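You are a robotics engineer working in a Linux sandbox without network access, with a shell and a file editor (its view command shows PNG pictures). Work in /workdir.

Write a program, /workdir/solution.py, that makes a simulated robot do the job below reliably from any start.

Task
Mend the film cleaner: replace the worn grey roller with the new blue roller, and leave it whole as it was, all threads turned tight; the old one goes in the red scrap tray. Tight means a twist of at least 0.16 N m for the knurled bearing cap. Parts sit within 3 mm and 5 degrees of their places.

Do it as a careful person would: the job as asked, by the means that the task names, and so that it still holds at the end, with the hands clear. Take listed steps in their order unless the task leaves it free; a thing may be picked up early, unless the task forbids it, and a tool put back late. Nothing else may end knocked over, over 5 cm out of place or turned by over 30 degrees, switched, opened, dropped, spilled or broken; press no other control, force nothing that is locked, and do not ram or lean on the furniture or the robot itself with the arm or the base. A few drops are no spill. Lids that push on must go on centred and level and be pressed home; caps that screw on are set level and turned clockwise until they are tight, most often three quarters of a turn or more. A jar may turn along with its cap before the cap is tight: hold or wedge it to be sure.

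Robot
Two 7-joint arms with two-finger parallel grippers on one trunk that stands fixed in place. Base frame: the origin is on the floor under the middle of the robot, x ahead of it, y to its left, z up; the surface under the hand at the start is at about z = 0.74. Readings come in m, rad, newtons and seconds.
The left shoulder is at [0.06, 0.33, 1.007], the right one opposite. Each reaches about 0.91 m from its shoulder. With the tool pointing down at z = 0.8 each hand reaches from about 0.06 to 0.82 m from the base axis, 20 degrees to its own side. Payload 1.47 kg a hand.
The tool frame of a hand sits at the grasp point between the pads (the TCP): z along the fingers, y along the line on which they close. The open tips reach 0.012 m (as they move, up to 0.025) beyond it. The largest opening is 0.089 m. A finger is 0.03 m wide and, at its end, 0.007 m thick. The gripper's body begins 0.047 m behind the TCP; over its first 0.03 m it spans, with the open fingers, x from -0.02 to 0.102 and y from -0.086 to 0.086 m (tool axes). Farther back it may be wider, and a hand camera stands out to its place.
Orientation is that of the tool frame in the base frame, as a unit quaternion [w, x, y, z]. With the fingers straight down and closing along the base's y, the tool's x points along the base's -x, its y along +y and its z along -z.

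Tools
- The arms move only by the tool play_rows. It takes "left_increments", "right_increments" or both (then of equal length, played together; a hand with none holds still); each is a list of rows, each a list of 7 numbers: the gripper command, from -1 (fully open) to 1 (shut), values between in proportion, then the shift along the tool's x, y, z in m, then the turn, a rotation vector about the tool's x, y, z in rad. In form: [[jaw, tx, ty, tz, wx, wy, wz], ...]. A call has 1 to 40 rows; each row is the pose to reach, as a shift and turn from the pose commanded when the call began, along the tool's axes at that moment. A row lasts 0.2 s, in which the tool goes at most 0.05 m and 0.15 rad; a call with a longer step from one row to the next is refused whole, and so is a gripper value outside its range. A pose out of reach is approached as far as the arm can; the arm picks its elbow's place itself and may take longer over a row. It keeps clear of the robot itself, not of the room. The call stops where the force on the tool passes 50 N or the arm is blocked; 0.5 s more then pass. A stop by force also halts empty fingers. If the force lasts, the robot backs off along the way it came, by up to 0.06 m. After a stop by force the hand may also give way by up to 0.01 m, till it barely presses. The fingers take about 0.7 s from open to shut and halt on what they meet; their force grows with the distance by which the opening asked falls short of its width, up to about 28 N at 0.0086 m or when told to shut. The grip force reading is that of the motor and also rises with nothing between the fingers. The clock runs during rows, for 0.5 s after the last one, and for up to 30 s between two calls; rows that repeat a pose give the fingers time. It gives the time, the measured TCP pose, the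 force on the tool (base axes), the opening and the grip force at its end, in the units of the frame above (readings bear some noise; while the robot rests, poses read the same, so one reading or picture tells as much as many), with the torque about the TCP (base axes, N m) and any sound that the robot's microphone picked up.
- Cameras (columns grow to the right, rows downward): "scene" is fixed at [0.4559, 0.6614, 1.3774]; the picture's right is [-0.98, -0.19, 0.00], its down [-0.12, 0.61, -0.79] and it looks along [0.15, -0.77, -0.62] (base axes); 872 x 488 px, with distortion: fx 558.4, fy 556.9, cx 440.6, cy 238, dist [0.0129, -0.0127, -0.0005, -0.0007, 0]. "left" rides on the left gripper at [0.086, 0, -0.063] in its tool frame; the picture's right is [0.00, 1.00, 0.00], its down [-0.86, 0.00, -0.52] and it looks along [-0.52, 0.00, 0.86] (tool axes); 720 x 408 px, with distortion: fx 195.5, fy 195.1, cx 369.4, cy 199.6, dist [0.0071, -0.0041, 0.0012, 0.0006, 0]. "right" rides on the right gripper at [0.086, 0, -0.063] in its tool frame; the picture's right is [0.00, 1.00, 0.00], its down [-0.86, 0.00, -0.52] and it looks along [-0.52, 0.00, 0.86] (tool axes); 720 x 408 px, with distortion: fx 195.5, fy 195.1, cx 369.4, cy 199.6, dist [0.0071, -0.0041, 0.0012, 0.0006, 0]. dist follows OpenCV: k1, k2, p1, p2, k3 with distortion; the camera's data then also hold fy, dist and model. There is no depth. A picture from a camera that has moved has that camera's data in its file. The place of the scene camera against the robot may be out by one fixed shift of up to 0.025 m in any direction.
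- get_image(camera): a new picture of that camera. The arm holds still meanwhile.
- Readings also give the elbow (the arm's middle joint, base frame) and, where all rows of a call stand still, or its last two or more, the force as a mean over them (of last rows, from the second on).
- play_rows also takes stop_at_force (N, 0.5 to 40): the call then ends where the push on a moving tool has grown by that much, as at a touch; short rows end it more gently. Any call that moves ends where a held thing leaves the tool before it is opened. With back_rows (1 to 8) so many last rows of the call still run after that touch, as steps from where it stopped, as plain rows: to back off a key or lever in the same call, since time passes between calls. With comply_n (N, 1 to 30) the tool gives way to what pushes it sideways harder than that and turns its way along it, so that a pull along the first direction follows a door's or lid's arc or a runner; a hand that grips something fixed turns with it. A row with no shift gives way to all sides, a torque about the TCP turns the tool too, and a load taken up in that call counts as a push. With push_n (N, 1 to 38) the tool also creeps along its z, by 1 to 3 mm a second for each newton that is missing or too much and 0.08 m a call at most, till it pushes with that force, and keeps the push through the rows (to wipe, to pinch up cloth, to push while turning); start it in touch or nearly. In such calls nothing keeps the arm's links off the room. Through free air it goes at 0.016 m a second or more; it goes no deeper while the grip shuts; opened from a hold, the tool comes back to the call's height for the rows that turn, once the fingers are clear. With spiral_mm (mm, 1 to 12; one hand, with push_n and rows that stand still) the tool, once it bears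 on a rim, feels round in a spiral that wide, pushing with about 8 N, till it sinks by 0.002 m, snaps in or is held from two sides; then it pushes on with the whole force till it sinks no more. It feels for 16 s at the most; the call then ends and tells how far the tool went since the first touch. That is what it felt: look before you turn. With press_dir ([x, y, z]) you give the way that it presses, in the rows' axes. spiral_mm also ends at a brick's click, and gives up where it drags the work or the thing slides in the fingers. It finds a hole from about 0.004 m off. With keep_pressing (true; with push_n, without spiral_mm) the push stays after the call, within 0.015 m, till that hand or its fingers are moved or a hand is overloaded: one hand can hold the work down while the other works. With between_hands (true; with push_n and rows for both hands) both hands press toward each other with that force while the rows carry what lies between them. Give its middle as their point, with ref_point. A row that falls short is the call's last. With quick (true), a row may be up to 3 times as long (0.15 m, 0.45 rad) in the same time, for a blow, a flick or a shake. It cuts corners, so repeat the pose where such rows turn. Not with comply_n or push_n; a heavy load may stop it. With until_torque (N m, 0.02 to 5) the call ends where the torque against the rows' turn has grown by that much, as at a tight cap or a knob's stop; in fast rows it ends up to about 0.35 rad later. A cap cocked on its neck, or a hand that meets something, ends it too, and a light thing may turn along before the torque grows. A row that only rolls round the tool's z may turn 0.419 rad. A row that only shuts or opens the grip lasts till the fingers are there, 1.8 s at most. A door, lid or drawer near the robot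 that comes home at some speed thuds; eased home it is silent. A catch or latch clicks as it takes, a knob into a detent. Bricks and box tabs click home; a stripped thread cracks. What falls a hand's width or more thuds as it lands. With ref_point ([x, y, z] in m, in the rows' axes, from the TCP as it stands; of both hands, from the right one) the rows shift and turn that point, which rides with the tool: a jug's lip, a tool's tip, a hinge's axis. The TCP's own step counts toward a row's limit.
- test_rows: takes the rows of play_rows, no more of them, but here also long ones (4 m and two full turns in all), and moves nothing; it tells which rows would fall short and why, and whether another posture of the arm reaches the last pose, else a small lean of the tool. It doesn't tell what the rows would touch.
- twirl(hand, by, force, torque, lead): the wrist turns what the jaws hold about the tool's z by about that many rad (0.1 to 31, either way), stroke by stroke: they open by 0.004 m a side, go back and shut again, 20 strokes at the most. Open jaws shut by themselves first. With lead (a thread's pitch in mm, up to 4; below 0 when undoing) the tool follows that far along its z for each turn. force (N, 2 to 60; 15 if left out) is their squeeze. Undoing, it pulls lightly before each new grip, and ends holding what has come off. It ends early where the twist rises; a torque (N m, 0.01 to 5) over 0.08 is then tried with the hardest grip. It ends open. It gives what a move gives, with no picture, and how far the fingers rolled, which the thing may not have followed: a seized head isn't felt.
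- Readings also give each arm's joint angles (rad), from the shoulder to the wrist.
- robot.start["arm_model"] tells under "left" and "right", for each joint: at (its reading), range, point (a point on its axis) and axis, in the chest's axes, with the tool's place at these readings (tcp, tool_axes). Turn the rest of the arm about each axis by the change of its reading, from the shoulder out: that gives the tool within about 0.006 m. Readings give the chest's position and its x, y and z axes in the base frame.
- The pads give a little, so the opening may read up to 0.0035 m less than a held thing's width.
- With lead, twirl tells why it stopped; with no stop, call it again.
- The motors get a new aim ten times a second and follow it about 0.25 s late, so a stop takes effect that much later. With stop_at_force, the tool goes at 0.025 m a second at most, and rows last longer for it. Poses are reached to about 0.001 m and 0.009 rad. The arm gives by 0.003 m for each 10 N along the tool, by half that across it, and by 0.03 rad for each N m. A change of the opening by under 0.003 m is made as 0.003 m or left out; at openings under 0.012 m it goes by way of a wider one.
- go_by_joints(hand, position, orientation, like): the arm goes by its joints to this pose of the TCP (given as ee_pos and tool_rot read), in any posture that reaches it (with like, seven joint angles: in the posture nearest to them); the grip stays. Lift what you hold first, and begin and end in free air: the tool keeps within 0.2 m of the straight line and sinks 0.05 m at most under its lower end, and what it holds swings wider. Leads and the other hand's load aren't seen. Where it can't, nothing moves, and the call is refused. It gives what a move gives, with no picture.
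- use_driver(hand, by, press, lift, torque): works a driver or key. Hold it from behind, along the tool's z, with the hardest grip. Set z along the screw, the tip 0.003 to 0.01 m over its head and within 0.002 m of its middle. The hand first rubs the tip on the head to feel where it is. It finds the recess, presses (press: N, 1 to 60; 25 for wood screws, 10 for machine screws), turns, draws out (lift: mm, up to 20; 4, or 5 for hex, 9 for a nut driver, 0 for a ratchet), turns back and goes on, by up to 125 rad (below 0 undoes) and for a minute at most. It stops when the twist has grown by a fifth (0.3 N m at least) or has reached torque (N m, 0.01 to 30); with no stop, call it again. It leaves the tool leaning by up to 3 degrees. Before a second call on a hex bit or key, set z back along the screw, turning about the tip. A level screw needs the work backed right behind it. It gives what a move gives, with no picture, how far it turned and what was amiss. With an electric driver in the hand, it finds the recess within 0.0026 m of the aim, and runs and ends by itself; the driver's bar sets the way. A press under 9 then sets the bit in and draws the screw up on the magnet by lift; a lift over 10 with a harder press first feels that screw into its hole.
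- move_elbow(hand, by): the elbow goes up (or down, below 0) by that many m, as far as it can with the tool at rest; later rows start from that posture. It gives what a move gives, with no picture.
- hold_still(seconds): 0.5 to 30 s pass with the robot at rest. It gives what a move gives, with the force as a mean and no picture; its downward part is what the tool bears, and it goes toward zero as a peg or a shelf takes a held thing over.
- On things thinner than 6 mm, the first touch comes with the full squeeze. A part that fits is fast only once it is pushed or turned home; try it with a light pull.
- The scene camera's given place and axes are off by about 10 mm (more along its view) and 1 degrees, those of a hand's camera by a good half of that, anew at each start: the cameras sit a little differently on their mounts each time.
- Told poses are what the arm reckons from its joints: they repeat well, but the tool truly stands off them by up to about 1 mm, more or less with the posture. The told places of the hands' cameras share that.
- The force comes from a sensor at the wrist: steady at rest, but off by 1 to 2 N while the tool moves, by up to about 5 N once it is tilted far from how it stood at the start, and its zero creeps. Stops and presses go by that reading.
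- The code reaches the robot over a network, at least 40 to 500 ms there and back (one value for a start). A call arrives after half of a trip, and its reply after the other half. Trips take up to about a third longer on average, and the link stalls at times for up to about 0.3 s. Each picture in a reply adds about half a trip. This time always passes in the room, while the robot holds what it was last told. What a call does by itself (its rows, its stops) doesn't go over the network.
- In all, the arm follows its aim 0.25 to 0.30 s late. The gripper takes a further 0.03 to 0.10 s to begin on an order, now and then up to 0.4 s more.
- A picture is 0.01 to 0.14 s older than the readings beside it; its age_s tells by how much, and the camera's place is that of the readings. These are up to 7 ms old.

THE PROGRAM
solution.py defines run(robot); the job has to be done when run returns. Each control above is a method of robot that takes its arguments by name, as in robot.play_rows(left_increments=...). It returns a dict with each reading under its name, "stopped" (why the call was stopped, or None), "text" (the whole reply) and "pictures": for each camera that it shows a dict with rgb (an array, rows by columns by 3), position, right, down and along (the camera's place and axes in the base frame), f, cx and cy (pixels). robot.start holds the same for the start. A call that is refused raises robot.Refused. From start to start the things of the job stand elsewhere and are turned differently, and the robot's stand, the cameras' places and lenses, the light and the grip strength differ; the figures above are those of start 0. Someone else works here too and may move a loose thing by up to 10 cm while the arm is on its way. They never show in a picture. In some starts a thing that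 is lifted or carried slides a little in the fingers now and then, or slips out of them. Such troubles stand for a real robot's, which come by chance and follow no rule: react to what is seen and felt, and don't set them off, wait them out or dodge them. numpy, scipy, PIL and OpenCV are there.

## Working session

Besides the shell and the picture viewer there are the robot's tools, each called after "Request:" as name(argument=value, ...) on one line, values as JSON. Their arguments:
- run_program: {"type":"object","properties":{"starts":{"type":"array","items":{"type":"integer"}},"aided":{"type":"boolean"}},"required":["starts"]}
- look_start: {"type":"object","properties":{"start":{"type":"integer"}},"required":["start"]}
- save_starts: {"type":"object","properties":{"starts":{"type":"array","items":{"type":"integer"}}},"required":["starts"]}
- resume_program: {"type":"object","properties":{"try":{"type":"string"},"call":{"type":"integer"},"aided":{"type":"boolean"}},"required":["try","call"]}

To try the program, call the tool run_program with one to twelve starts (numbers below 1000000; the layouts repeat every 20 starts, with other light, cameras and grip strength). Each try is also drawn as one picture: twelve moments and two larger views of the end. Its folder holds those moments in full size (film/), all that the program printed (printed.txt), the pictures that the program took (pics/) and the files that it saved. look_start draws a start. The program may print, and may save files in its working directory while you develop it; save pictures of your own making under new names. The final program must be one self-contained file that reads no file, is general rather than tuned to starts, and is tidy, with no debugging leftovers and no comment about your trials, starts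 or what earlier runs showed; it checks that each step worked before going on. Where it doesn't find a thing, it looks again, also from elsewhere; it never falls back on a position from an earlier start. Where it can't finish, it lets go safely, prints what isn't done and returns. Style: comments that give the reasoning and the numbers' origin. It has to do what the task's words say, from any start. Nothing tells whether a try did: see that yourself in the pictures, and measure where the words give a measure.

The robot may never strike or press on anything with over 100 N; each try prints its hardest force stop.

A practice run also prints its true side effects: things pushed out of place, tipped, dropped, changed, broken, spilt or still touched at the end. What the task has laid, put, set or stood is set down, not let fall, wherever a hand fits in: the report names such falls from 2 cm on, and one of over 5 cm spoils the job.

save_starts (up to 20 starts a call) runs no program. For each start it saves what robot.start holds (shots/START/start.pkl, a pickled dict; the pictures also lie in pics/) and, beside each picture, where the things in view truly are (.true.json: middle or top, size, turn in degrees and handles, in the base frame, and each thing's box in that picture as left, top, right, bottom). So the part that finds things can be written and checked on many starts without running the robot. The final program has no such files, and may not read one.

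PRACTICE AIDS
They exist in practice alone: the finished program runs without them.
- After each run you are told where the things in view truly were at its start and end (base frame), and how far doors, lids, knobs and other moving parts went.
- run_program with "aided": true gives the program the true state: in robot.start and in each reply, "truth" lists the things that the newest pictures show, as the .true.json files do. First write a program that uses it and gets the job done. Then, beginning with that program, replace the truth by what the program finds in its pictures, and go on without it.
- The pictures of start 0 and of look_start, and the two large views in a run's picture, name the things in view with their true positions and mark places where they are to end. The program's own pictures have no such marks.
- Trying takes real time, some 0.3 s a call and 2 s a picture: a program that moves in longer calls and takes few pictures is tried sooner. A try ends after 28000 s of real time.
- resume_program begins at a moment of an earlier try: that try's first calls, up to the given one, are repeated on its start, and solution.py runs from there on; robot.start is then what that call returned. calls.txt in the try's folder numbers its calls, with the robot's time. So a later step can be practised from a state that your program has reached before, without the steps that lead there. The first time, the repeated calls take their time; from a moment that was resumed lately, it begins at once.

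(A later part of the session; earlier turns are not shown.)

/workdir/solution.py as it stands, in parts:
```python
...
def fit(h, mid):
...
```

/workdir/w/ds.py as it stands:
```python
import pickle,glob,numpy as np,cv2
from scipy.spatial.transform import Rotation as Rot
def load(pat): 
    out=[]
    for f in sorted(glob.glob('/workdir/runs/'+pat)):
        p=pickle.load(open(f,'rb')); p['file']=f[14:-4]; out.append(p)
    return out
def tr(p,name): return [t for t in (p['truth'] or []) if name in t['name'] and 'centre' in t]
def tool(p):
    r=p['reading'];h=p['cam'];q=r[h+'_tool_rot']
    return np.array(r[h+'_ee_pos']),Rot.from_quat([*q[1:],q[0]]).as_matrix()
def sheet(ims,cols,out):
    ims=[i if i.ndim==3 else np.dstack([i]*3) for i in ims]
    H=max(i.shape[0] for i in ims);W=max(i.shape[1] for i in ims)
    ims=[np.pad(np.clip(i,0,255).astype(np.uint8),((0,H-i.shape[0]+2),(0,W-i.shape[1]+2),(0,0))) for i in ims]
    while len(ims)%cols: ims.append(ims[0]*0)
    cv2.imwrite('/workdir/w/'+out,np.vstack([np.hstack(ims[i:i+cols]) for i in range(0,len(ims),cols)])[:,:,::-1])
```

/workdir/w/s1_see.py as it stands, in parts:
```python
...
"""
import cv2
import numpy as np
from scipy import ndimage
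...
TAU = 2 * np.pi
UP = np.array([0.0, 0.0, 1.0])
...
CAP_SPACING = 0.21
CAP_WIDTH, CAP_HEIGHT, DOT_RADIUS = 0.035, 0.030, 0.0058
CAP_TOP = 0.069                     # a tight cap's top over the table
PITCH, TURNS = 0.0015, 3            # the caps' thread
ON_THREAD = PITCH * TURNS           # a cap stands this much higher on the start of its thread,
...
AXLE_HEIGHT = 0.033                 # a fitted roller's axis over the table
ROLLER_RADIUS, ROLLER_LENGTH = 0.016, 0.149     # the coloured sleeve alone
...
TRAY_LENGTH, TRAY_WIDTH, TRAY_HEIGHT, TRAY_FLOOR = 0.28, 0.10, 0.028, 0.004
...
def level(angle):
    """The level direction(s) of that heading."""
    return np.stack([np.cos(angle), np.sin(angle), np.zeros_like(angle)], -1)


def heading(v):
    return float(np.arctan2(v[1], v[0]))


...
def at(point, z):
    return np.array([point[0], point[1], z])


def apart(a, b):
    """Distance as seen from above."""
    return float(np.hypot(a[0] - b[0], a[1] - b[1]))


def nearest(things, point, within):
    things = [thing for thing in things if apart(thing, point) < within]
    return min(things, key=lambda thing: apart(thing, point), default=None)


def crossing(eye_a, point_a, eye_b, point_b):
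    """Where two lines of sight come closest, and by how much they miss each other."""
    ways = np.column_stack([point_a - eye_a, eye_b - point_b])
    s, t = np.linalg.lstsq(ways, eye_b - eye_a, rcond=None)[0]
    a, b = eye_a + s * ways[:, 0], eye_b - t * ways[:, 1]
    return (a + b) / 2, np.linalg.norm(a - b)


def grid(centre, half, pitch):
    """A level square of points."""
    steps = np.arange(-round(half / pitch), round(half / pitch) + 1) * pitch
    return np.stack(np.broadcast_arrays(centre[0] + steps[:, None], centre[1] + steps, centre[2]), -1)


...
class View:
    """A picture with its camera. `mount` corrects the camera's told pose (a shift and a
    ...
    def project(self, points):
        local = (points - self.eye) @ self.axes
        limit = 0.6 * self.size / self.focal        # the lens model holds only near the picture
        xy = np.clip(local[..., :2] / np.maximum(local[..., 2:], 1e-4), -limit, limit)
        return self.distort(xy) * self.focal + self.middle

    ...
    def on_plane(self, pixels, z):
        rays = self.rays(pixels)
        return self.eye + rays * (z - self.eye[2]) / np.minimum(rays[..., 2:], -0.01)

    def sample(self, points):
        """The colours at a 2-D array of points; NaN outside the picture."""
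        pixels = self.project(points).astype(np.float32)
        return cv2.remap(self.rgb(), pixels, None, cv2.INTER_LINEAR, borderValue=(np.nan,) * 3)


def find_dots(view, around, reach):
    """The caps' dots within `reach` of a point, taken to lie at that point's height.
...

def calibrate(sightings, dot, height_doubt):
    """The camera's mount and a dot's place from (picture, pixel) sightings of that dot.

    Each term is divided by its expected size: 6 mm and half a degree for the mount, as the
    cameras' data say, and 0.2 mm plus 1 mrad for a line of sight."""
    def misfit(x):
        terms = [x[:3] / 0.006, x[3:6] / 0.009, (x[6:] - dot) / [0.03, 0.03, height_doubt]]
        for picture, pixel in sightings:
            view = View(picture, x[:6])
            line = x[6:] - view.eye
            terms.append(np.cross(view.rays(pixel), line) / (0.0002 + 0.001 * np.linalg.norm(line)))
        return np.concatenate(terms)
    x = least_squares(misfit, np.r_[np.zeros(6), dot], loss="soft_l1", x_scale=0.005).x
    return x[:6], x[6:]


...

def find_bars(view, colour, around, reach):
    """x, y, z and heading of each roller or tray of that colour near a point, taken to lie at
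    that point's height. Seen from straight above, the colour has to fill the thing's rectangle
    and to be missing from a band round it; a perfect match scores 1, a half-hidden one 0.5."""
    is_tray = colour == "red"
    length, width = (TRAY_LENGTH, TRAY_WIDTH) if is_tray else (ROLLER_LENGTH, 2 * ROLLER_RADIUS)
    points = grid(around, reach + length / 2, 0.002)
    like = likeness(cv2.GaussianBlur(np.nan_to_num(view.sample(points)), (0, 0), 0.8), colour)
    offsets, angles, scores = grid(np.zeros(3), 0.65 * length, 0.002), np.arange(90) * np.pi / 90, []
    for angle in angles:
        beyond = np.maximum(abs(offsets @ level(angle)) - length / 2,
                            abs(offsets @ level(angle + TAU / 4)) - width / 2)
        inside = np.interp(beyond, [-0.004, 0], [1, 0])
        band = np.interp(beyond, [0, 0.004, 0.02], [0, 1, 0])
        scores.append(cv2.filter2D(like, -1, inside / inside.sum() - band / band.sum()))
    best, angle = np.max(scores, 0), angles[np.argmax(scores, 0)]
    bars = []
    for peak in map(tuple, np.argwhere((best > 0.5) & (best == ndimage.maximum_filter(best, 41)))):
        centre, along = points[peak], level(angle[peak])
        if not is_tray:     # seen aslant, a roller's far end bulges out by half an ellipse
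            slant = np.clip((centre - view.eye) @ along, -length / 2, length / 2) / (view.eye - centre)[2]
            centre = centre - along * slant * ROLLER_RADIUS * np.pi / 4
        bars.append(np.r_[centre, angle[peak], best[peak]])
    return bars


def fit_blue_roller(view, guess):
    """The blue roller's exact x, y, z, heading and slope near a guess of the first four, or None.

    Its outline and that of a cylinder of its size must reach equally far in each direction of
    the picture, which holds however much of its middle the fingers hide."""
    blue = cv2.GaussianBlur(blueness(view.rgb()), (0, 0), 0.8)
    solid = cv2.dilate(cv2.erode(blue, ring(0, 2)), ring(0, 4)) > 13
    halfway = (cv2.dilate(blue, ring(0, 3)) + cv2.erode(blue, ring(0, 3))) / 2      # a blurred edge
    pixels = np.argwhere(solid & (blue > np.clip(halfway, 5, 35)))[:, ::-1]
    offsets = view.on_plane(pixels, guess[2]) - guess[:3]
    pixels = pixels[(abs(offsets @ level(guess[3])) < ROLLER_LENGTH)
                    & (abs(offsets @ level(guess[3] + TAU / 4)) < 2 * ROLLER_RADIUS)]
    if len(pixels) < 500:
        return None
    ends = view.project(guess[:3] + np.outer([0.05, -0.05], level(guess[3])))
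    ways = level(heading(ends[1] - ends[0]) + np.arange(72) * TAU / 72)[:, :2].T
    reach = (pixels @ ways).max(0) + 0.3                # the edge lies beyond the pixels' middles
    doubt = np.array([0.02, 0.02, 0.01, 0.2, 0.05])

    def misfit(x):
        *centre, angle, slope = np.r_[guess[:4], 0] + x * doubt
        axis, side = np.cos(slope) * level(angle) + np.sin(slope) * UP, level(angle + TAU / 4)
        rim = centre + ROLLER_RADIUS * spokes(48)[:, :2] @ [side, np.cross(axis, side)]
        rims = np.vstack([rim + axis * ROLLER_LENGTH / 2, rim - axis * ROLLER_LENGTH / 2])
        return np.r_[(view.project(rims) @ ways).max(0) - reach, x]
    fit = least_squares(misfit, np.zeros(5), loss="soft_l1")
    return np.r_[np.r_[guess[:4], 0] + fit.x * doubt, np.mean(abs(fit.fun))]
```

```bash
cd /workdir/w; python - <<'E'
s=open('s1_see.py').read()
a=s.index("    best, angle = np.max(scores, 0)"); b=s.index("def fit_blue_roller")
s=s[:a]+'''    best = np.max(scores, 0)
    peaks = (best > 0.55) & (best == ndimage.maximum_filter(best, 41))
    return list(np.column_stack([points[peaks], angles[np.argmax(scores, 0)[peaks]]]))


'''+s[b:]
s=s.replace("    return np.r_[np.r_[guess[:4], 0] + fit.x * doubt, np.mean(abs(fit.fun))]\n","    return np.r_[guess[:4], 0] + fit.x * doubt if np.mean(abs(fit.fun)) < 2 else None      # pixels\n")
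s=s.replace('''def calibrate(''','''def find_cleaners(view, around, reach):
    """The middle and heading of each pair of dots that lie as far apart as the two studs."""
    return [np.r_[(a + b) / 2, heading(a - b)] for a, b in combinations(find_dots(view, around, reach), 2)
            if abs(apart(a, b) - CAP_SPACING) < 0.025]


def calibrate(''').replace("import cv2\n","from itertools import combinations\n\nimport cv2\n")
s=s.replace('''def nearest(''','''def askew(a, b):
    """The angle between two lines of these headings."""
    return abs((a - b + TAU / 4) % np.pi - TAU / 4)


def nearest(''')
open('s1_see.py','w').write(s)
E
cat > s2_move.py <<'E'


# ---------------------------------------------------------------- moving

JAW_SPAN = 0.089
TIP_REACH = 0.0240                  # shut fingertips beyond the TCP, measured by touch
# The wrist's roll is counted from where the camera faces away from the shoulder, which is the
# last joint's dead zone. These bounds keep about 0.4 rad clear of that joint's stops.
ROLL_MIN, ROLL_MAX = 0.69, TAU - 0.69
STROKE = ROLL_MAX - ROLL_MIN


class Failed(Exception):
    """A step didn't work; the message says what was seen or felt."""


def attitude(pose):
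    """The tool's orientation. A pose is x, y, z, the heading that the hand's camera faces, and
    the lean from straight down as the x and y of a rotation vector."""
    return Rotation.from_rotvec([pose[4], pose[5], 0]) * Rotation.from_euler("yz", [np.pi, pose[3]])


class Hand:
    """An arm with its gripper and camera, moved by poses in the base frame."""

    def __init__(self, robot, name):
        self.robot, self.name, self.reply = robot, name, robot.start
        self.side = 1 if name == "left" else -1
        self.shoulder = np.add(robot.start["chest position"], robot.start["arm_model"][name]["point"][0])
        self.home = self.shoulder + [0.5, 0.16 * self.side, -0.06]      # above and beside the work
        # `pose` is where the tool is meant to be. Rows count from the pose last commanded, which
        # the robot doesn't tell; `aim` is the reckoning of that.
        self.pose = self.aim = self.measured()
        self.opening, self.holding = JAW_SPAN, False
        self.mount, self.gain = np.zeros(6), 1.0

    def read(self, key):
        return np.array(self.reply[f"{self.name}_{key}"])

    def look(self):
        return View(self.robot.get_image(camera=self.name)["pictures"][self.name], self.mount, self.gain)

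    def roll(self, point, facing):
        return (facing - heading(point[:3] - self.shoulder)) % TAU

    def pose_at(self, point, roll, lean=(0, 0)):
        return np.r_[point[:3], heading(point[:3] - self.shoulder) + roll, lean[:2]]

    def measured(self):
        point, tool = self.read("ee_pos"), Rotation.from_quat(np.roll(self.read("tool_rot"), -1))
        lean = Rotation.align_vectors([tool.apply(UP)], [-UP])[0]
        facing = heading((lean.inv() * tool).apply([-1, 0, 0]))
        return self.pose_at(point, self.roll(point, facing), lean.as_rotvec())

    def stretch(self, pose):
        """From shoulder to wrist, which lies 0.247 m behind the TCP and 0.076 m off the tool's
        axis (arm model). The straight arm spans 0.649 m."""
        axis = attitude(pose).apply(UP)
        line = pose[:3] - 0.247 * axis - self.shoulder
        return np.hypot(line @ axis, np.linalg.norm(np.cross(line, axis)) - 0.076)

    def astride(self, centre, facing, depth):
        """The pose that has a level rod `depth` beyond the TCP. The camera faces as asked if the
        wrist allows it, else the opposite way; far out, the hand leans round the rod to reach it."""
        roll = self.roll(centre, facing)
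        if not ROLL_MIN < roll < ROLL_MAX:
            roll = (roll + np.pi) % TAU
        for angle in sorted(np.linspace(-0.4, 0.4, 41), key=abs):
            pose = self.pose_at(centre, roll, angle * level(facing))
            # Leaning lowers one fingertip, about 0.02 m to the side, so the grip gets shallower.
            pose[:3] -= attitude(pose).apply(UP) * (depth + 0.02 * abs(angle))
            if self.stretch(pose) < 0.63:
                return pose
        raise Failed(f"the place is beyond the {self.name} hand's reach")

    def play(self, poses, **options):
        """Run through the poses, rest on the last, and tell whether a stop ended that early."""
        back, jaw = attitude(self.aim).inv(), 1 - 2 * self.opening / JAW_SPAN
        rows = [np.r_[jaw, back.apply(pose[:3] - self.aim[:3]), (back * attitude(pose)).as_rotvec()].tolist()
                for pose in [*poses, poses[-1]]]
        self.reply = self.robot.play_rows(**{f"{self.name}_increments": rows}, **options)
        stopped, measured = self.reply["stopped"], self.measured()
        error = measured - poses[-1]
        astray = np.linalg.norm(error[:3]) > 0.008 or np.linalg.norm(error[3:]) > 0.06
        if stopped and "row's line" in stopped:         # a touch, always sought straight up or down
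            self.pose = self.aim = raised(poses[-1], measured[2])
        elif stopped or astray or "push_n" in options:
            self.pose = self.aim = measured
        else:                                           # a free hand shows errors of the reckoning
            self.pose, self.aim = poses[-1], poses[-1] + (0 if self.opening == 0 else error / 3)
        if self.holding and self.read("width") < 0.022:     # the thinnest part of a cap is 0.026 m
            self.holding = False
            raise Failed("the part slipped out of the fingers")
        if (stopped or astray) and not options:
            raise Failed(stopped or f"the {self.name} hand fell short of its pose")
        return bool(stopped)

    def go(self, pose):
        """Move straight through free air, within the limits of a row and gently with a load."""
        way = pose - self.pose
        rows = max(1, np.linalg.norm(way[:3]) / (0.025 if self.holding else 0.04), np.linalg.norm(way[3:]) / 0.135)
        poses = np.linspace(self.pose, pose, int(np.ceil(rows)) + 1)[1:]
        for first in range(0, len(poses), 39):
            self.play(poses[first:first + 39])

    def travel(self, pose, z):
        """Go there without passing lower than z on the way."""
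        if self.pose[2] < z - 0.002:
            self.go(raised(self.pose, z))
        if pose[2] < z - 0.002:
            self.go(raised(pose, z))
        self.go(pose)

    def feel(self, z, force):
        """Creep up or down to z, at most 4 mm a row; True if that much force stopped it sooner."""
        rows = min(39, int(abs(z - self.pose[2]) / 0.004) + 1)
        return self.play(np.linspace(self.pose, raised(self.pose, z), rows + 1)[1:], stop_at_force=force)

    def screw(self, angle, step=0.41, **options):
        """Turn anticlockwise, rising as a cap's thread does; True if a stop ended that early."""
        end = self.pose + [0, 0, PITCH * angle / TAU, angle, 0, 0]
        return self.play(np.linspace(self.pose, end, int(np.ceil(abs(angle) / step)) + 1), **options)

    def open(self, opening):
        self.holding = False
        if opening != self.opening:
            self.opening = opening
            self.play([self.aim])

    def grip(self, width):
        """Shut on a part of that width. The pads give, so it may read 3.5 mm thinner."""
        self.open(0)
        if not -0.005 < self.read("width") - width < 0.003:
            raise Failed(f"the fingers shut to {self.read('width'):.4f} m, not to {width} m")
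        self.holding = True

    def regrip(self, point, roll):
        """Free the fingers, spin them round a standing cap and take it with the TCP at `point`."""
        self.open(max(self.opening, CAP_WIDTH + 0.012))
        end = self.pose_at(point, roll)
        start = np.r_[point, self.pose[3], 0, 0]
        self.play(np.linspace(start, end, int(np.ceil(abs(end[3] - start[3]) / 0.41)) + 1))
        self.grip(CAP_WIDTH)

    def rest(self, z):
        """Clear the work by way of height z, and unwind the arm: working close to the shoulder,
        its first and third joints drift against each other towards their stops."""
        if np.linalg.norm(self.pose[:3] - self.home) < 0.01:
            return
        roll = np.clip(self.roll(self.pose, self.pose[3]), ROLL_MIN, ROLL_MAX)
        home = self.pose_at(self.home, roll)
        if self.pose[2] < self.home[2]:
            with suppress(Failed):      # a wound-up arm may fall short; the joints' move mends that
                self.travel(home, z)
        if self.pose[2] < z - 0.002:
            raise Failed(f"the {self.name} hand can't rise from the work")
        elbow_up = [self.side * (roll - home[3]), 0.3, 0, 1.8, 0, 1.1, self.side * (roll - np.pi)]
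        self.reply = self.robot.go_by_joints(hand=self.name, position=self.home.tolist(), like=np.array(elbow_up).tolist(),
                                             orientation=np.roll(attitude(home).as_quat(), 1).tolist())
        self.pose = self.aim = self.measured()


def raised(pose, z):
    return np.r_[pose[:2], z, pose[3:]]
E
cat > s3_job.py <<'E'


# ---------------------------------------------------------------- the job

# The TCP over a cap's top and a roller's axis: the pads then cover the knob, or reach well past
# the roller's widest part, while their tips stay clear of the plate and of the roller's rest.
CAP_GRIP, ROLLER_GRIP = 0.003, 0.011
TIGHT, SNUG = 0.16, 0.3             # the task's least twist, and that of a cap turned fully home
TRIES = 4


class Job:
    def __init__(self, robot):
        self.robot = robot
        self.hands = self.left, self.right = Hand(robot, "left"), Hand(robot, "right")
        self.table = 0.74           # as told, until it is felt
        self.studs = {}             # for each hand: the dot of its cap when that is tight,
        self.seen_studs = {}        # the same as it looks from where that hand fits a roller,
        self.caps = {}              # and where that dot was last
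        self.rollers = {}           # for each colour: x, y, z and heading, as last known
        self.tray = None

    # Heights of the TCP. The studs and a fitted roller stand 0.049 m high, a cap hangs 0.033 m
    # under the TCP, and 0.011 m are left for a part that slides in the fingers. Loads go no
    # higher than that, so that one that slips out doesn't fall far.
    @property
    def carry_z(self):
        return self.table + 0.093

    @property
    def clear_z(self):
        return self.table + CAP_TOP + TIP_REACH + 0.02

    def other(self, hand):
        return self.right if hand is self.left else self.left

    def outward(self, hand):
        """The direction along the roller's axis towards this hand's stud."""
        return level(heading(self.studs[hand] - self.studs[self.other(hand)]))

    def seat(self):
        """x, y, z and heading of a roller that lies in the slots."""
        middle = at(sum(self.studs.values()) / 2, self.table + AXLE_HEIGHT)
        return np.r_[middle, heading(self.outward(self.left))]

    # ------------------------------------------------------------ looking for things

    def survey(self, hand, point):
        """A picture from 0.2 m over a point, or as near to that as the arm stays well bent."""
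        out = np.clip(apart(point, hand.shoulder) - 0.04, 0.46, 0.6)
        place = hand.shoulder + out * level(heading(point[:3] - hand.shoulder))
        hand.open(JAW_SPAN)
        roll = ROLL_MIN if hand is self.left else ROLL_MAX
        hand.travel(hand.pose_at(at(place, point[2] + 0.2), roll), self.clear_z)
        return hand.look()

    def seek(self, hand, name, find, around):
        """Look from one place after another until two lines of sight to a thing meet just over
        the table. That gives its height too, and rules out the pictures of it on the leaflet."""
        sightings = []
        for shift in ((0, 0.07), (0, -0.07), (-0.12, 0), (0, 0.2), (0, -0.2), (0.12, 0), (-0.2, -0.35), (-0.2, 0.35)):
            place = around[:3] + [shift[0], shift[1] * hand.side, 0]
            if apart(place, self.other(hand).pose) < 0.3:
                continue
            view = self.survey(hand, place)
            things = sorted(find(view, place, 0.3), key=lambda thing: apart(thing, around))
            for thing, (eye, earlier) in product(things, sightings):
                point, miss = crossing(view.eye, thing[:3], eye, earlier[:3])
                if apart(eye, view.eye) > 0.05 and miss < 0.01 and abs(point[2] - around[2]) < 0.05:
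                    return np.r_[point, thing[3:]]
            sightings += [(view.eye, thing) for thing in things]
        raise Failed(f"the {name} is nowhere to be seen")

    def approach(self, hand, name, find, thing, hover):
        """Go to the pose `hover(thing)` and return the thing as it is seen from there. It may
        have been moved or have fallen elsewhere; then it is sought anew."""
        for _ in range(TRIES):
            hand.travel(hover(thing), self.clear_z)
            seen = nearest(find(hand.look(), thing[:3], 0.04), thing, 0.02)
            if seen is not None:
                return seen
            thing = self.seek(hand, name, find, thing)
        raise Failed(f"the {name} isn't where it seems to be from above")

    def locate_cleaner(self, hand):
        ahead = at(hand.shoulder * [1, 0, 0] + [0.55, 0, 0], self.table + CAP_TOP)      # where both hands reach
        cleaner = self.seek(hand, "film cleaner", find_cleaners, ahead)
        for each in self.hands:
            self.studs[each] = cleaner[:3] + each.side * level(cleaner[3] % np.pi) * CAP_SPACING / 2

    def measure_cap(self, hand):
        """Find this hand's cap exactly, and calibrate its camera on it.

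        The camera sits over a centimetre off its told place, while the fits need a millimetre.
        That error turns with the wrist and the dot stays, so views from all round part the two."""
        sightings, top, height_doubt = [], self.studs[hand], 0.01

        def sight(pose):
            hand.go(pose)
            view = hand.look()
            dot = nearest(find_dots(view, top, 0.05), top, 0.05)
            if dot is None:
                self.locate_cleaner(hand)
                raise Failed("the cap's dot isn't in the picture")
            sightings.append((view.picture, view.project(dot)))
            hand.mount, dot = calibrate(sightings, top, height_doubt)
            return dot

        first, last = (ROLL_MIN, ROLL_MAX)[::hand.side]
        hand.open(JAW_SPAN)
        top = sight(hand.pose_at(top + 0.12 * UP - 0.05 * level(heading(top - hand.shoulder)), first))
        top = sight(hand.pose_at(top + 0.06 * UP, np.pi))
        hand.open(0)
        hand.go(hand.pose_at(top + 0.05 * UP, first))
        if not hand.feel(top[2], 3):
            raise Failed("the fingertips didn't meet the cap")
        top, height_doubt = at(top, hand.pose[2] - TIP_REACH), 0.0001
        hand.go(raised(hand.pose, hand.pose[2] + 0.006))
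        hand.open(JAW_SPAN)
        for roll in (first, np.pi, last):
            top = sight(hand.pose_at(top + 0.006 * UP, roll))
        # Last, the dot is put where the end of a held roller's sleeve shows over the slots.
        outward = self.outward(hand)
        top = sight(hand.astride(top - 0.07 * outward, heading(-outward), ROLLER_GRIP))
        picture, pixel = sightings[-1]
        self.seen_studs[hand] = View(picture, hand.mount).on_plane(pixel, top[2])
        self.studs[hand] = self.caps[hand] = top
        self.table = top[2] - CAP_TOP
        # The worn roller serves as a grey card.
        strip = at(top, self.table + AXLE_HEIGHT) - np.outer(np.linspace(0.055, 0.155, 100), outward)
        hand.gain = 120 / np.nanmedian(View(sightings[0][0], hand.mount).sample(strip[None])[0], axis=0)

    # ------------------------------------------------------------ the caps

    def cap_stands(self, hand, rise):
        """Whether the cap between the fingers stands `rise` over its tight place. The camera sees
        the dot 52 degrees from above, so 2 mm of height shift it by 2.6 mm."""
        place = self.studs[hand] + rise * UP
        return nearest(find_dots(hand.look(), place, 0.02), place, 0.0028) is not None

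    def unscrew(self, hand):
        """Turn the cap stroke by stroke until it lifts off its stud."""
        for stroke in range(8):
            rise = min(ON_THREAD, PITCH * stroke * STROKE / TAU)
            hand.regrip(self.studs[hand] + (CAP_GRIP + rise) * UP, ROLL_MIN)
            before = hand.measured()
            hand.screw(STROKE)
            # The cap pulls the yielding hand onto its axis along the line on which the fingers
            # close; the lines at the two ends of a stroke cross, and so fix that axis.
            ends = np.array([before, hand.measured()])
            lines = level(ends[:, 3] + TAU / 4)[:, :2]
            axis = np.linalg.solve(lines, np.sum(lines * ends[:, :2], axis=1))
            self.studs[hand] = at(axis, self.studs[hand][2])
            if (stroke + 1) * STROKE > TURNS * TAU and not hand.feel(self.carry_z, 6):
                return
        raise Failed("the cap doesn't come off its stud")

    def pick_cap(self, hand):
        """Take this hand's cap, from its stud or from wherever it stands, and lift it."""
        def find(view, around, reach):
            others = self.caps.get(self.other(hand), self.studs[self.other(hand)])
            return [dot for dot in find_dots(view, around, reach) if apart(dot, others) > 0.025]

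        hand.open(0.07)
        cap = self.caps[hand] = self.approach(hand, "cap", find, self.caps[hand],
                                              lambda dot: hand.pose_at(dot + 0.035 * UP, np.pi))
        on_stud = apart(cap, self.studs[hand]) < 0.015
        if on_stud:
            cap = self.studs[hand]
        hand.go(hand.pose_at(cap + 0.028 * UP, np.pi))
        if hand.feel(cap[2] + CAP_GRIP, 6):
            raise Failed("the fingers met something beside the cap")
        if on_stud:
            self.unscrew(hand)
        else:       # two grips crosswise push it onto the tool's axis
            hand.grip(CAP_WIDTH)
            hand.open(0.06)
            hand.regrip(cap + CAP_GRIP * UP, 1.5 * np.pi)
            hand.go(raised(hand.pose, max(self.carry_z, hand.pose[2] + 0.02)))

    def free_spot(self, hand):
        """A bare bit of table for a cap, clear of the plate, which reaches 0.08 m to the front."""
        outward = self.outward(hand)
        front = hand.side * np.cross(UP, outward)
        spots = [at(self.studs[hand], self.table) + ahead * front + aside * outward
                 for ahead in (0.13, 0.17) for aside in (-0.04, 0.0, 0.05)]
        view = self.survey(hand, spots[0])
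        for spot in spots:      # over 4 mm, shade changes a colour by a few percent, an edge by far more
            log = np.log(cv2.GaussianBlur(view.sample(grid(spot, 0.036, 0.002)), (0, 0), 1) + 10)
            if np.max(np.hypot(*np.gradient(log, axis=(0, 1)))) < 0.06:
                return spot
        raise Failed("there is no bare spot in front of the cleaner")

    def remove_cap(self, hand):
        spot = self.free_spot(hand)
        self.pick_cap(hand)
        self.caps[hand] = top = spot + CAP_HEIGHT * UP
        hand.travel(hand.pose_at(top + 0.015 * UP, hand.roll(hand.pose, hand.pose[3])), self.carry_z)
        if not hand.feel(top[2] - 0.005, 3):
            raise Failed("the cap didn't meet the table")
        hand.open(0.06)
        hand.go(raised(hand.pose, top[2] + 0.035))
        if nearest(find_dots(hand.look(), top, 0.02), top, 0.01) is None:
            raise Failed("the cap doesn't stand where it was set down")

    def start_cap(self, hand):
        """Lower the held cap onto the start of its thread, feeling round if it lands on the rim."""
        stud = self.studs[hand]
        hand.travel(hand.pose_at(at(stud, self.carry_z), ROLL_MAX), hand.pose[2])
        self.caps[hand] = stud
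        if not hand.feel(stud[2], 3):
            raise Failed("the cap didn't meet its stud")
        if not self.cap_stands(hand, ON_THREAD):
            hand.play([hand.aim] * 2, push_n=5, spiral_mm=4)
            if not self.cap_stands(hand, ON_THREAD):
                raise Failed("the cap doesn't sink onto its thread")

    def refit_cap(self, hand):
        self.pick_cap(hand)
        self.start_cap(hand)
        grip, turned = self.studs[hand] + CAP_GRIP * UP, 0.0
        for _ in range(6):
            hand.regrip(grip + max(0, ON_THREAD - PITCH * turned / TAU) * UP, ROLL_MAX)
            # The thread takes only under a light push: 1.2 mm of the arm's give make 4 N.
            hand.pose = start = raised(hand.pose, hand.pose[2] - 0.0012)
            # A stop takes effect late, so the stroke that may end the thread goes slowly.
            step = 0.41 if turned + STROKE < TURNS * TAU - 1 else 0.13
            stopped = hand.screw(-STROKE, step, until_torque=0.12)
            turned += start[3] - hand.pose[3]
            if stopped:
                break
        if not stopped or turned < (TURNS - 0.5) * TAU:
            raise Failed(f"the cap {'binds' if stopped else 'still spins'} after {turned / TAU:.1f} turns")
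        hand.regrip(grip, np.pi + 0.5)
        twists = []
        for _ in range(16):     # the twist builds up over the thread's last half radian
            hand.screw(-0.06)
            twists.append(hand.read("torque")[2])
            if twists[-1] > SNUG:
                break
        hand.open(0.06)
        twist = max(twists) - hand.read("torque")[2]        # the open hand reads the sensor's zero
        if twist < TIGHT + 0.04 or not self.cap_stands(hand, 0):
            raise Failed(f"the cap isn't home at a twist of {twist:.2f} N m")
        print(f"The {hand.name} cap is tight: {turned / TAU:.1f} turns, {twist:.2f} N m.")

    # ------------------------------------------------------------ the rollers

    def pick_roller(self, hand, colour):
        """Take a roller by its middle, wherever it lies, and lift it."""
        def grip_pose(roller):
            """Of the two ways round, that which is less of a turn from the way over the slots."""
            wanted = hand.roll(self.seat(), heading(-self.outward(hand)))
            facing = min(roller[3], roller[3] + np.pi, key=lambda way: abs(hand.roll(roller, way) - wanted))
            return hand.astride(at(roller, max(roller[2], self.table + ROLLER_RADIUS)), facing, ROLLER_GRIP)

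        name, find = f"{colour} roller", partial(find_bars, colour)
        if colour not in self.rollers:      # the spare lies somewhere beside the cleaner
            beside = at(self.studs[hand] + 0.12 * self.outward(hand), self.table + 0.024)
            self.rollers[colour] = self.seek(hand, name, find, beside)
        hand.open(0.07)
        roller = self.approach(hand, name, find, self.rollers[colour],
                               lambda roller: raised(grip_pose(roller), roller[2] + 0.08))
        if apart(roller, self.seat()) < 0.02 and askew(roller[3], self.seat()[3]) < 0.06:
            roller = self.seat()
        self.rollers[colour] = roller
        hand.go(raised(grip_pose(roller), roller[2] + 0.05))
        if colour == "blue":
            roller = fit_blue_roller(hand.look(), roller)
            if roller is None or apart(roller, self.rollers[colour]) > 0.02:
                raise Failed("the blue roller is no longer under the hand")
        pose = grip_pose(roller)
        hand.open(0.052)
        hand.go(raised(pose, pose[2] + 0.035))
        if hand.feel(pose[2], 6):           # the tips stand on what the roller lies on
            hand.go(raised(hand.pose, hand.pose[2] + 0.005))
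        hand.grip(2 * ROLLER_RADIUS)
        if hand.feel(max(self.carry_z - 0.005, hand.pose[2] + 0.02), 12):       # it weighs 2.4 N
            raise Failed(f"the {name} is caught on something")

    def scrap_grey_roller(self, hand):
        find = partial(find_bars, "red")
        rim = self.table + TRAY_HEIGHT
        beside = at(self.studs[hand] + 0.15 * self.outward(hand), rim)
        self.tray = raised(self.seek(hand, "red tray", find, beside if self.tray is None else self.tray), rim)
        self.rollers.setdefault("grey", self.seat())
        self.pick_roller(hand, "grey")
        z = hand.pose[2] - ROLLER_GRIP
        # Held across the tray, the roller leaves both of its ends in view, and shows if it was moved.
        for _ in range(TRIES):
            across = self.tray[3] + TAU / 4
            across += np.pi * round((hand.pose[3] - across) / np.pi)
            hand.go(hand.astride(at(self.tray, z), across, ROLLER_GRIP))
            self.rollers["grey"] = raised(self.tray, self.table + TRAY_FLOOR + ROLLER_RADIUS)
            seen = nearest(find(hand.look(), self.tray[:3], 0.15), self.tray, 0.15)
            if seen is None:
                raise Failed("the tray is no longer under the hand")
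            moved, self.tray = apart(seen, self.tray) > 0.01, seen
            if not moved:
                break
        along = min(self.tray[3], self.tray[3] + np.pi, key=lambda way: abs(hand.roll(self.tray, way) - np.pi))
        self.rollers["grey"] = place = raised(self.tray, self.table + TRAY_FLOOR + ROLLER_RADIUS)
        hand.travel(hand.astride(at(place, rim + ROLLER_RADIUS + 0.008), along, ROLLER_GRIP), hand.pose[2])
        if not hand.feel(place[2], 5) or hand.pose[2] > place[2] + ROLLER_GRIP + 0.012:
            raise Failed("the grey roller didn't come down on the tray's floor")
        hand.open(0.046)
        hand.go(raised(hand.pose, self.clear_z))
        view = self.survey(hand, place)
        tray = nearest(find(view, self.tray[:3], 0.15), self.tray, 0.15)
        if tray is None or nearest(find_bars("grey", view, at(tray, place[2]), 0.05), tray, 0.04) is None:
            raise Failed("the grey roller isn't seen in the tray")

    def fit_blue_roller(self, hand):
        """Lay the new roller in the slots. Its round axle centres itself across them, but its
        collars have only 1.5 mm of play along them, so it is aimed by its own picture."""
        self.pick_roller(hand, "blue")
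        outward = self.outward(hand)
        seat = at(self.seen_studs[hand] - outward * CAP_SPACING / 2, self.table + AXLE_HEIGHT)
        side = np.cross(outward, UP)
        hand.go(hand.astride(at(seat, hand.pose[2] - ROLLER_GRIP), heading(-outward), ROLLER_GRIP))
        self.rollers["blue"] = self.seat()
        over, nudge = hand.pose[2], np.zeros(3)
        for _ in range(8):
            held = hand.pose[:3] + attitude(hand.pose).apply(UP) * ROLLER_GRIP
            roller = fit_blue_roller(hand.look(), np.r_[held, heading(outward)])
            if roller is None:
                raise Failed("the blue roller isn't seen in the fingers")
            if abs(roller[4]) > 0.04:       # it has tipped in the fingers
                hand.go(hand.pose - np.r_[np.zeros(4), roller[4] * side[:2]])
                continue
            home = hand.pose + np.r_[seat + nudge - roller[:3], np.zeros(3)]
            hand.go(raised(home, home[2] + 0.028))      # the collars are then just over the studs
            hand.feel(home[2] - 0.006, 7)
            if hand.pose[2] < home[2] + 0.004:
                break
            # A collar has landed: on the end that the roller lies too far towards.
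            end = np.sign(hand.read("torque") @ side)
            nudge -= 0.0015 * end * outward
            hand.go(raised(hand.pose, over))
        else:
            raise Failed("the blue roller doesn't sink into the slots")
        hand.open(0.052)
        hand.go(raised(hand.pose, over))
        roller = fit_blue_roller(hand.look(), np.r_[seat, heading(outward)])
        if roller is None or apart(roller, seat) > 0.004 or roller[2] > seat[2] + 0.003:
            raise Failed("the blue roller isn't seen lying in the slots")

    # ------------------------------------------------------------ the course of the work

    def let_go(self, hand):
        """Set down whatever the hand holds, where it is, and withdraw."""
        with suppress(Failed, self.robot.Refused):
            if hand.holding:
                hand.feel(self.table + TIP_REACH, 5)
        with suppress(Failed, self.robot.Refused):
            hand.open(max(hand.opening, 0.052))
        with suppress(Failed, self.robot.Refused):
            hand.rest(self.clear_z)

    def attempt(self, what, step, hand):
        for _ in range(TRIES):
            try:
                self.other(hand).rest(self.clear_z)
                joints = hand.read("joint angles")
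                if joints[1] < 0 or abs(joints[2]) > 1.4:
                    hand.rest(self.clear_z)
                step(hand)
                return True
            except (Failed, self.robot.Refused) as trouble:
                print(f"Trying to {what}: {trouble}.")
                self.let_go(hand)
        return False

    def run(self):
        steps = [("find the film cleaner", self.locate_cleaner, self.left),
                 ("measure the left cap", self.measure_cap, self.left),
                 ("take the left cap off", self.remove_cap, self.left),
                 ("measure the right cap", self.measure_cap, self.right),
                 ("take the right cap off", self.remove_cap, self.right),
                 ("lay the grey roller in the tray", self.scrap_grey_roller, self.right),
                 ("fit the blue roller", self.fit_blue_roller, self.left),
                 ("screw the left cap tight", self.refit_cap, self.left),
                 ("screw the right cap tight", self.refit_cap, self.right)]
        while steps and self.attempt(*steps[0]):
            steps.pop(0)
        for hand in self.hands:
            self.let_go(hand)
        print("Not done: " + "; ".join(step[0] for step in steps) + "." if steps else "The film cleaner is mended.")


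def run(robot):
    Job(robot).run()
E
sed -i 's/^from itertools import combinations/from contextlib import suppress\nfrom functools import partial\nfrom itertools import combinations, product/; s/def find_bars(view, colour, around, reach)/def find_bars(colour, view, around, reach)/' s1_see.py
cat s1_see.py s2_move.py s3_job.py > sol.py; mkdir -p old; mv s1_see.py s2_move.py s3_job.py old/
cat > dbg.py <<'E'


# ================= development wrapper =================
import pickle, sys, traceback
np.set_printoptions(suppress=True, linewidth=250, precision=4)
_n = [0]; _calls = [0]; _notes = []
_print = print
def print(*a): _notes.append(' '.join(map(str, a))); _print('##', *a)
def _who():
    f = sys._getframe(2); names = []
    while f and f.f_code.co_name not in ('attempt', 'run'): names.append(f.f_code.co_name); f = f.f_back
    return '.'.join(n for n in names[::-1] if n[0] not in '_<')
def _tr(r): return [t for t in (r.get('truth') or []) if 'centre' in t]
_play = Hand.play
def _p(s, poses, **k):
    who = _who()
    if 'HOOK' in globals(): HOOK(s, who, poses, k)
    try: return _play(s, poses, **k)
    finally:
        r = s.reply; m = s.measured(); e = (m - poses[-1]) * 1e3; ih = ''
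        ts = [t for t in _tr(r) if np.linalg.norm(t['centre'] - m[:3]) < 0.04 and ('cap' in t['name'] or t['name'].endswith('roller'))]
        if ts: t = ts[0]; ih = f"IH {np.round(attitude(m).inv().apply(t['centre'] - m[:3]) * 1e3, 1)} y{t['yaw']:.0f} t{t['tilt']} z{t['centre'][2]}"
        _print(f"t{r['time']:.0f} {s.name[0]} {who[-34:]}", m[:4], 'e', np.round(e[:3], 1), np.round(e[3:]).astype(int), 'F', s.read('ft_force'), 'T', s.read('torque'), 'w', s.read('width'), 'j', s.read('joint angles')[[0, 1, 2, 6]].round(1), (r['stopped'] or '')[29:60], ih)
Hand.play = _p
def _l(s):
    r = s.robot.get_image(camera=s.name); p = dict(r['pictures'][s.name]); who = _who()
    p.update(reading={k: v for k, v in s.reply.items() if k not in ('pictures', 'arm_model', 'text')}, truth=r.get('truth'), cam=s.name, mount=s.mount, gain=s.gain)
    pickle.dump(p, open(f'p_{_n[0]:03d}_{s.name[0]}_{who}.pkl', 'wb')); _print('LOOK', _n[0], who); _n[0] += 1
    v = View(r['pictures'][s.name], s.mount, s.gain); v.truth = _tr(r); return v
Hand.look = _l
def _wrap(name):
    f = globals()[name]
    def g(*a):
        out = f(*a); v = [x for x in a if isinstance(x, View)][0]; txt = []
        for o in (out if isinstance(out, list) else [] if out is None else [out]):
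            key = 'cap' if name == 'find_dots' else 'blue' if name.startswith('fit') else a[0] if name == 'find_bars' else 'cap' if 'cap' in name else 'grey'
            ts = [t for t in getattr(v, 'truth', []) if key in t['name'] and apart(t['centre'], o) < 0.05]
            txt.append(f"{o}" + (f" err {np.round((o[:3] - ts[0]['centre'] - (0.015 * UP if name == 'find_dots' else 0)) * 1e3, 1)}" if ts else ''))
        _print('   ', name, a[0] if isinstance(a[0], str) else '', '; '.join(txt) or 'NONE')
        return out
    globals()[name] = g
for _name in [k for k in list(globals()) if k.startswith(('find_', 'fit_'))]: _wrap(_name)
_seek = Job.seek
def _s(s, hand, name, *a, **k):
    out = _seek(s, hand, name, *a, **k); _print('    SEEK', name, out); return out
Job.seek = _s
def run(robot):
    job = None
    try:
        job = globals()['JOB'] = Job(robot); job.run()
    except Exception: _notes.append(traceback.format_exc()[-700:]); _print(traceback.format_exc())
    finally:
        if job: _print('STATE table', job.table, 'studs', list(job.studs.values()), 'seen', list(job.seen_studs.values()), 'mounts', [h.mount * 1e3 for h in job.hands])
        if job: _print('TIME', max(h.reply['time'] for h in job.hands))
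        r = robot.get_image(camera='scene')
        for t in _tr(r): _print('END', t)
        _print((' ' * 99 + '\n') * 30)
E
cat > mk.sh <<'E'
#!/bin/bash
cd /workdir/w; cat sol.py dbg.py "$@" > ../solution.py; python -m py_compile ../solution.py && echo built
E
chmod +x mk.sh; ./mk.sh
cat > t8.py <<'E'
from ds import *; from sol import *
M=pickle.load(open('mounts.pkl','rb'));G=pickle.load(open('gains.pkl','rb'))
runs=sorted(set(k[0] for k in M))
for tag in ['c1','c3','c6','capgrip','capheld','parked','findcap','nearcap','seated','done']:
    miss=[];n=0
    for run in runs:
        for p in load(run+f'/p_*_{tag}.pkl'):
            tp,R=tool(p); h=p['cam'][0]; ts=tr(p,'cap')
            if not ts: continue
            c=min([np.array(t['centre']) for t in ts],key=lambda c:apart(c,tp))+0.015*UP
            n+=1
            if nearest(find_dots(View(p,M[run,h],G[run,h]),c,0.02),c,0.006) is None: miss.append(p['file'])
    print(tag,n,miss)
print(Rotation.align_vectors([[0,0,-1.]],[[0,0,-1.]])[0].as_rotvec(), attitude([0,0,0,0.3,0,0]).as_matrix().round(2))
E
python t8.py
```

```text
built
c1 30 []
c3 30 []
c6 30 []
capgrip 60 []
capheld 30 []
parked 30 []
findcap 32 []
nearcap 32 []
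seated 30 []
done 30 []
[0. 0. 0.] [[-0.96 -0.3   0.  ]
 [-0.3   0.96  0.  ]
 [-0.   -0.   -1.  ]]
```

```bash
cd /workdir/w; python - <<'E'
s=open('sol.py').read()
s=s.replace('''        lean = Rotation.align_vectors([tool.apply(UP)], [-UP])[0]
        facing = heading((lean.inv() * tool).apply([-1, 0, 0]))
        return self.pose_at(point, self.roll(point, facing), lean.as_rotvec())
''','''        axis = tool.apply(UP)
        lean = np.arccos(min(1, -axis[2])) * level(heading(axis) - TAU / 4)
        facing = heading((Rotation.from_rotvec(-lean) * tool).apply([-1, 0, 0]))
        return self.pose_at(point, self.roll(point, facing), lean)
''')
open('sol.py','w').write(s)
E
./mk.sh
cat > rep.sh <<'E'
#!/bin/bash
# summary of one batch of runs
for d in $(ls -dv /workdir/runs/$1_*); do echo "== $(basename $d) $(grep -h '^TIME' $d/printed.txt)"; grep -h '^##\|Error' $d/printed.txt | sed 's/## The \(.\)[a-z]* cap is tight: /\1 /; s/## The film cleaner is mended./OK/; s/ turns,//; s/ N m\.//' | cut -c1-170 | tr '\n' '|'; echo; done
E
chmod +x rep.sh
```

```text
built
```

Request:
run_program(starts=[1,3,9,12], aided=true)

```text
start 1: the program ran to its end; ended at 494 s after 243 calls; force stops 0; side effects: none; picture: runs/008_start1/film.png
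truly, at the start (base frame, m): new blue roller middle [0.618, 0.289, 0.764], turned 25.0 degrees; knurled bearing cap middle [0.58, 0.14, 0.794], turned -90.0 degrees; knurled bearing cap middle [0.58, -0.07, 0.794], turned -90.0 degrees; worn grey roller middle [0.58, 0.035, 0.773], turned -90.0 degrees; red scrap tray top [0.61, -0.22, 0.744], turned 180.0 degrees; roller rest middle [0.618, 0.29, 0.753], turned 25.0 degrees; red scrap tray middle [0.61, -0.22, 0.754], turned 180.0 degrees
truly, at the end (base frame, m): new blue roller middle [0.58, 0.035, 0.773], turned 90.0 degrees; knurled bearing cap middle [0.58, 0.14, 0.794], turned 4.0 degrees; knurled bearing cap middle [0.58, -0.07, 0.794], turned -1.0 degrees; worn grey roller middle [0.612, -0.222, 0.76], turned 0.0 degrees; red scrap tray top [0.61, -0.22, 0.744], turned 180.0 degrees; roller rest middle [0.618, 0.29, 0.753], turned 25.0 degrees; red scrap tray middle [0.61, -0.22, 0.754], turned 180.0 degrees

start 3: the program ran to its end; ended at 546 s after 245 calls; force stops 0; side effects: none; picture: runs/008_start3/film.png
truly, at the start (base frame, m): new blue roller middle [0.612, 0.27, 0.764], turned -24.0 degrees; knurled bearing cap middle [0.68, 0.14, 0.794], turned -90.0 degrees; knurled bearing cap middle [0.68, -0.07, 0.794], turned -90.0 degrees; worn grey roller middle [0.68, 0.035, 0.773], turned -90.0 degrees; red scrap tray top [0.71, -0.22, 0.744], turned 180.0 degrees; roller rest middle [0.613, 0.271, 0.753], turned -24.0 degrees; red scrap tray middle [0.71, -0.22, 0.754], turned 180.0 degrees
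truly, at the end (base frame, m): new blue roller middle [0.68, 0.036, 0.773], turned 90.0 degrees; knurled bearing cap middle [0.68, 0.14, 0.794], turned 3.0 degrees; knurled bearing cap middle [0.68, -0.07, 0.794], turned 0.0 degrees; worn grey roller middle [0.712, -0.225, 0.76], turned 0.0 degrees; red scrap tray top [0.711, -0.22, 0.744], turned 180.0 degrees; roller rest middle [0.612, 0.27, 0.753], turned -24.0 degrees; red scrap tray middle [0.711, -0.22, 0.754], turned 180.0 degrees

start 9: the program ran to its end; ended at 482 s after 244 calls; force stops 0; side effects: none; picture: runs/008_start9/film.png
truly, at the start (base frame, m): new blue roller middle [0.555, 0.146, 0.764], turned -1.0 degrees; knurled bearing cap middle [0.58, 0.04, 0.794], turned -90.0 degrees; knurled bearing cap middle [0.58, -0.17, 0.794], turned -90.0 degrees; worn grey roller middle [0.58, -0.065, 0.773], turned -90.0 degrees; red scrap tray top [0.61, -0.32, 0.744], turned 180.0 degrees; roller rest middle [0.555, 0.147, 0.753], turned -1.0 degrees; red scrap tray middle [0.61, -0.32, 0.754], turned 180.0 degrees
truly, at the end (base frame, m): new blue roller middle [0.58, -0.064, 0.773], turned 90.0 degrees; knurled bearing cap middle [0.58, 0.04, 0.794], turned 2.0 degrees; knurled bearing cap middle [0.58, -0.17, 0.794], turned -7.0 degrees; worn grey roller middle [0.609, -0.325, 0.76], turned 0.0 degrees; red scrap tray top [0.61, -0.32, 0.744], turned 180.0 degrees; red scrap tray middle [0.61, -0.32, 0.754], turned 180.0 degrees; roller rest middle [0.555, 0.148, 0.753], turned -1.0 degrees

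start 12: the program ran to its end; ended at 495 s after 247 calls; force stops 0; side effects: none; picture: runs/008_start12/film.png
truly, at the start (base frame, m): new blue roller middle [0.514, 0.394, 0.764], turned -7.0 degrees; knurled bearing cap middle [0.63, 0.24, 0.794], turned -90.0 degrees; knurled bearing cap middle [0.63, 0.03, 0.794], turned -90.0 degrees; worn grey roller middle [0.63, 0.135, 0.773], turned -90.0 degrees; red scrap tray top [0.66, -0.12, 0.744], turned 180.0 degrees; roller rest middle [0.514, 0.396, 0.753], turned -7.0 degrees; red scrap tray middle [0.66, -0.12, 0.754], turned 180.0 degrees
truly, at the end (base frame, m): new blue roller middle [0.63, 0.134, 0.773], turned 90.0 degrees; knurled bearing cap middle [0.63, 0.24, 0.794], turned -1.0 degrees; knurled bearing cap middle [0.63, 0.03, 0.794], turned 4.0 degrees; worn grey roller middle [0.658, -0.123, 0.76], turned 0.0 degrees; red scrap tray top [0.661, -0.12, 0.744], turned 180.0 degrees; roller rest middle [0.514, 0.396, 0.753], turned -7.0 degrees; leaflet middle [0.859, 0.202, 0.873], turned -106.0 degrees; red scrap tray middle [0.661, -0.12, 0.754], turned 180.0 degrees
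```

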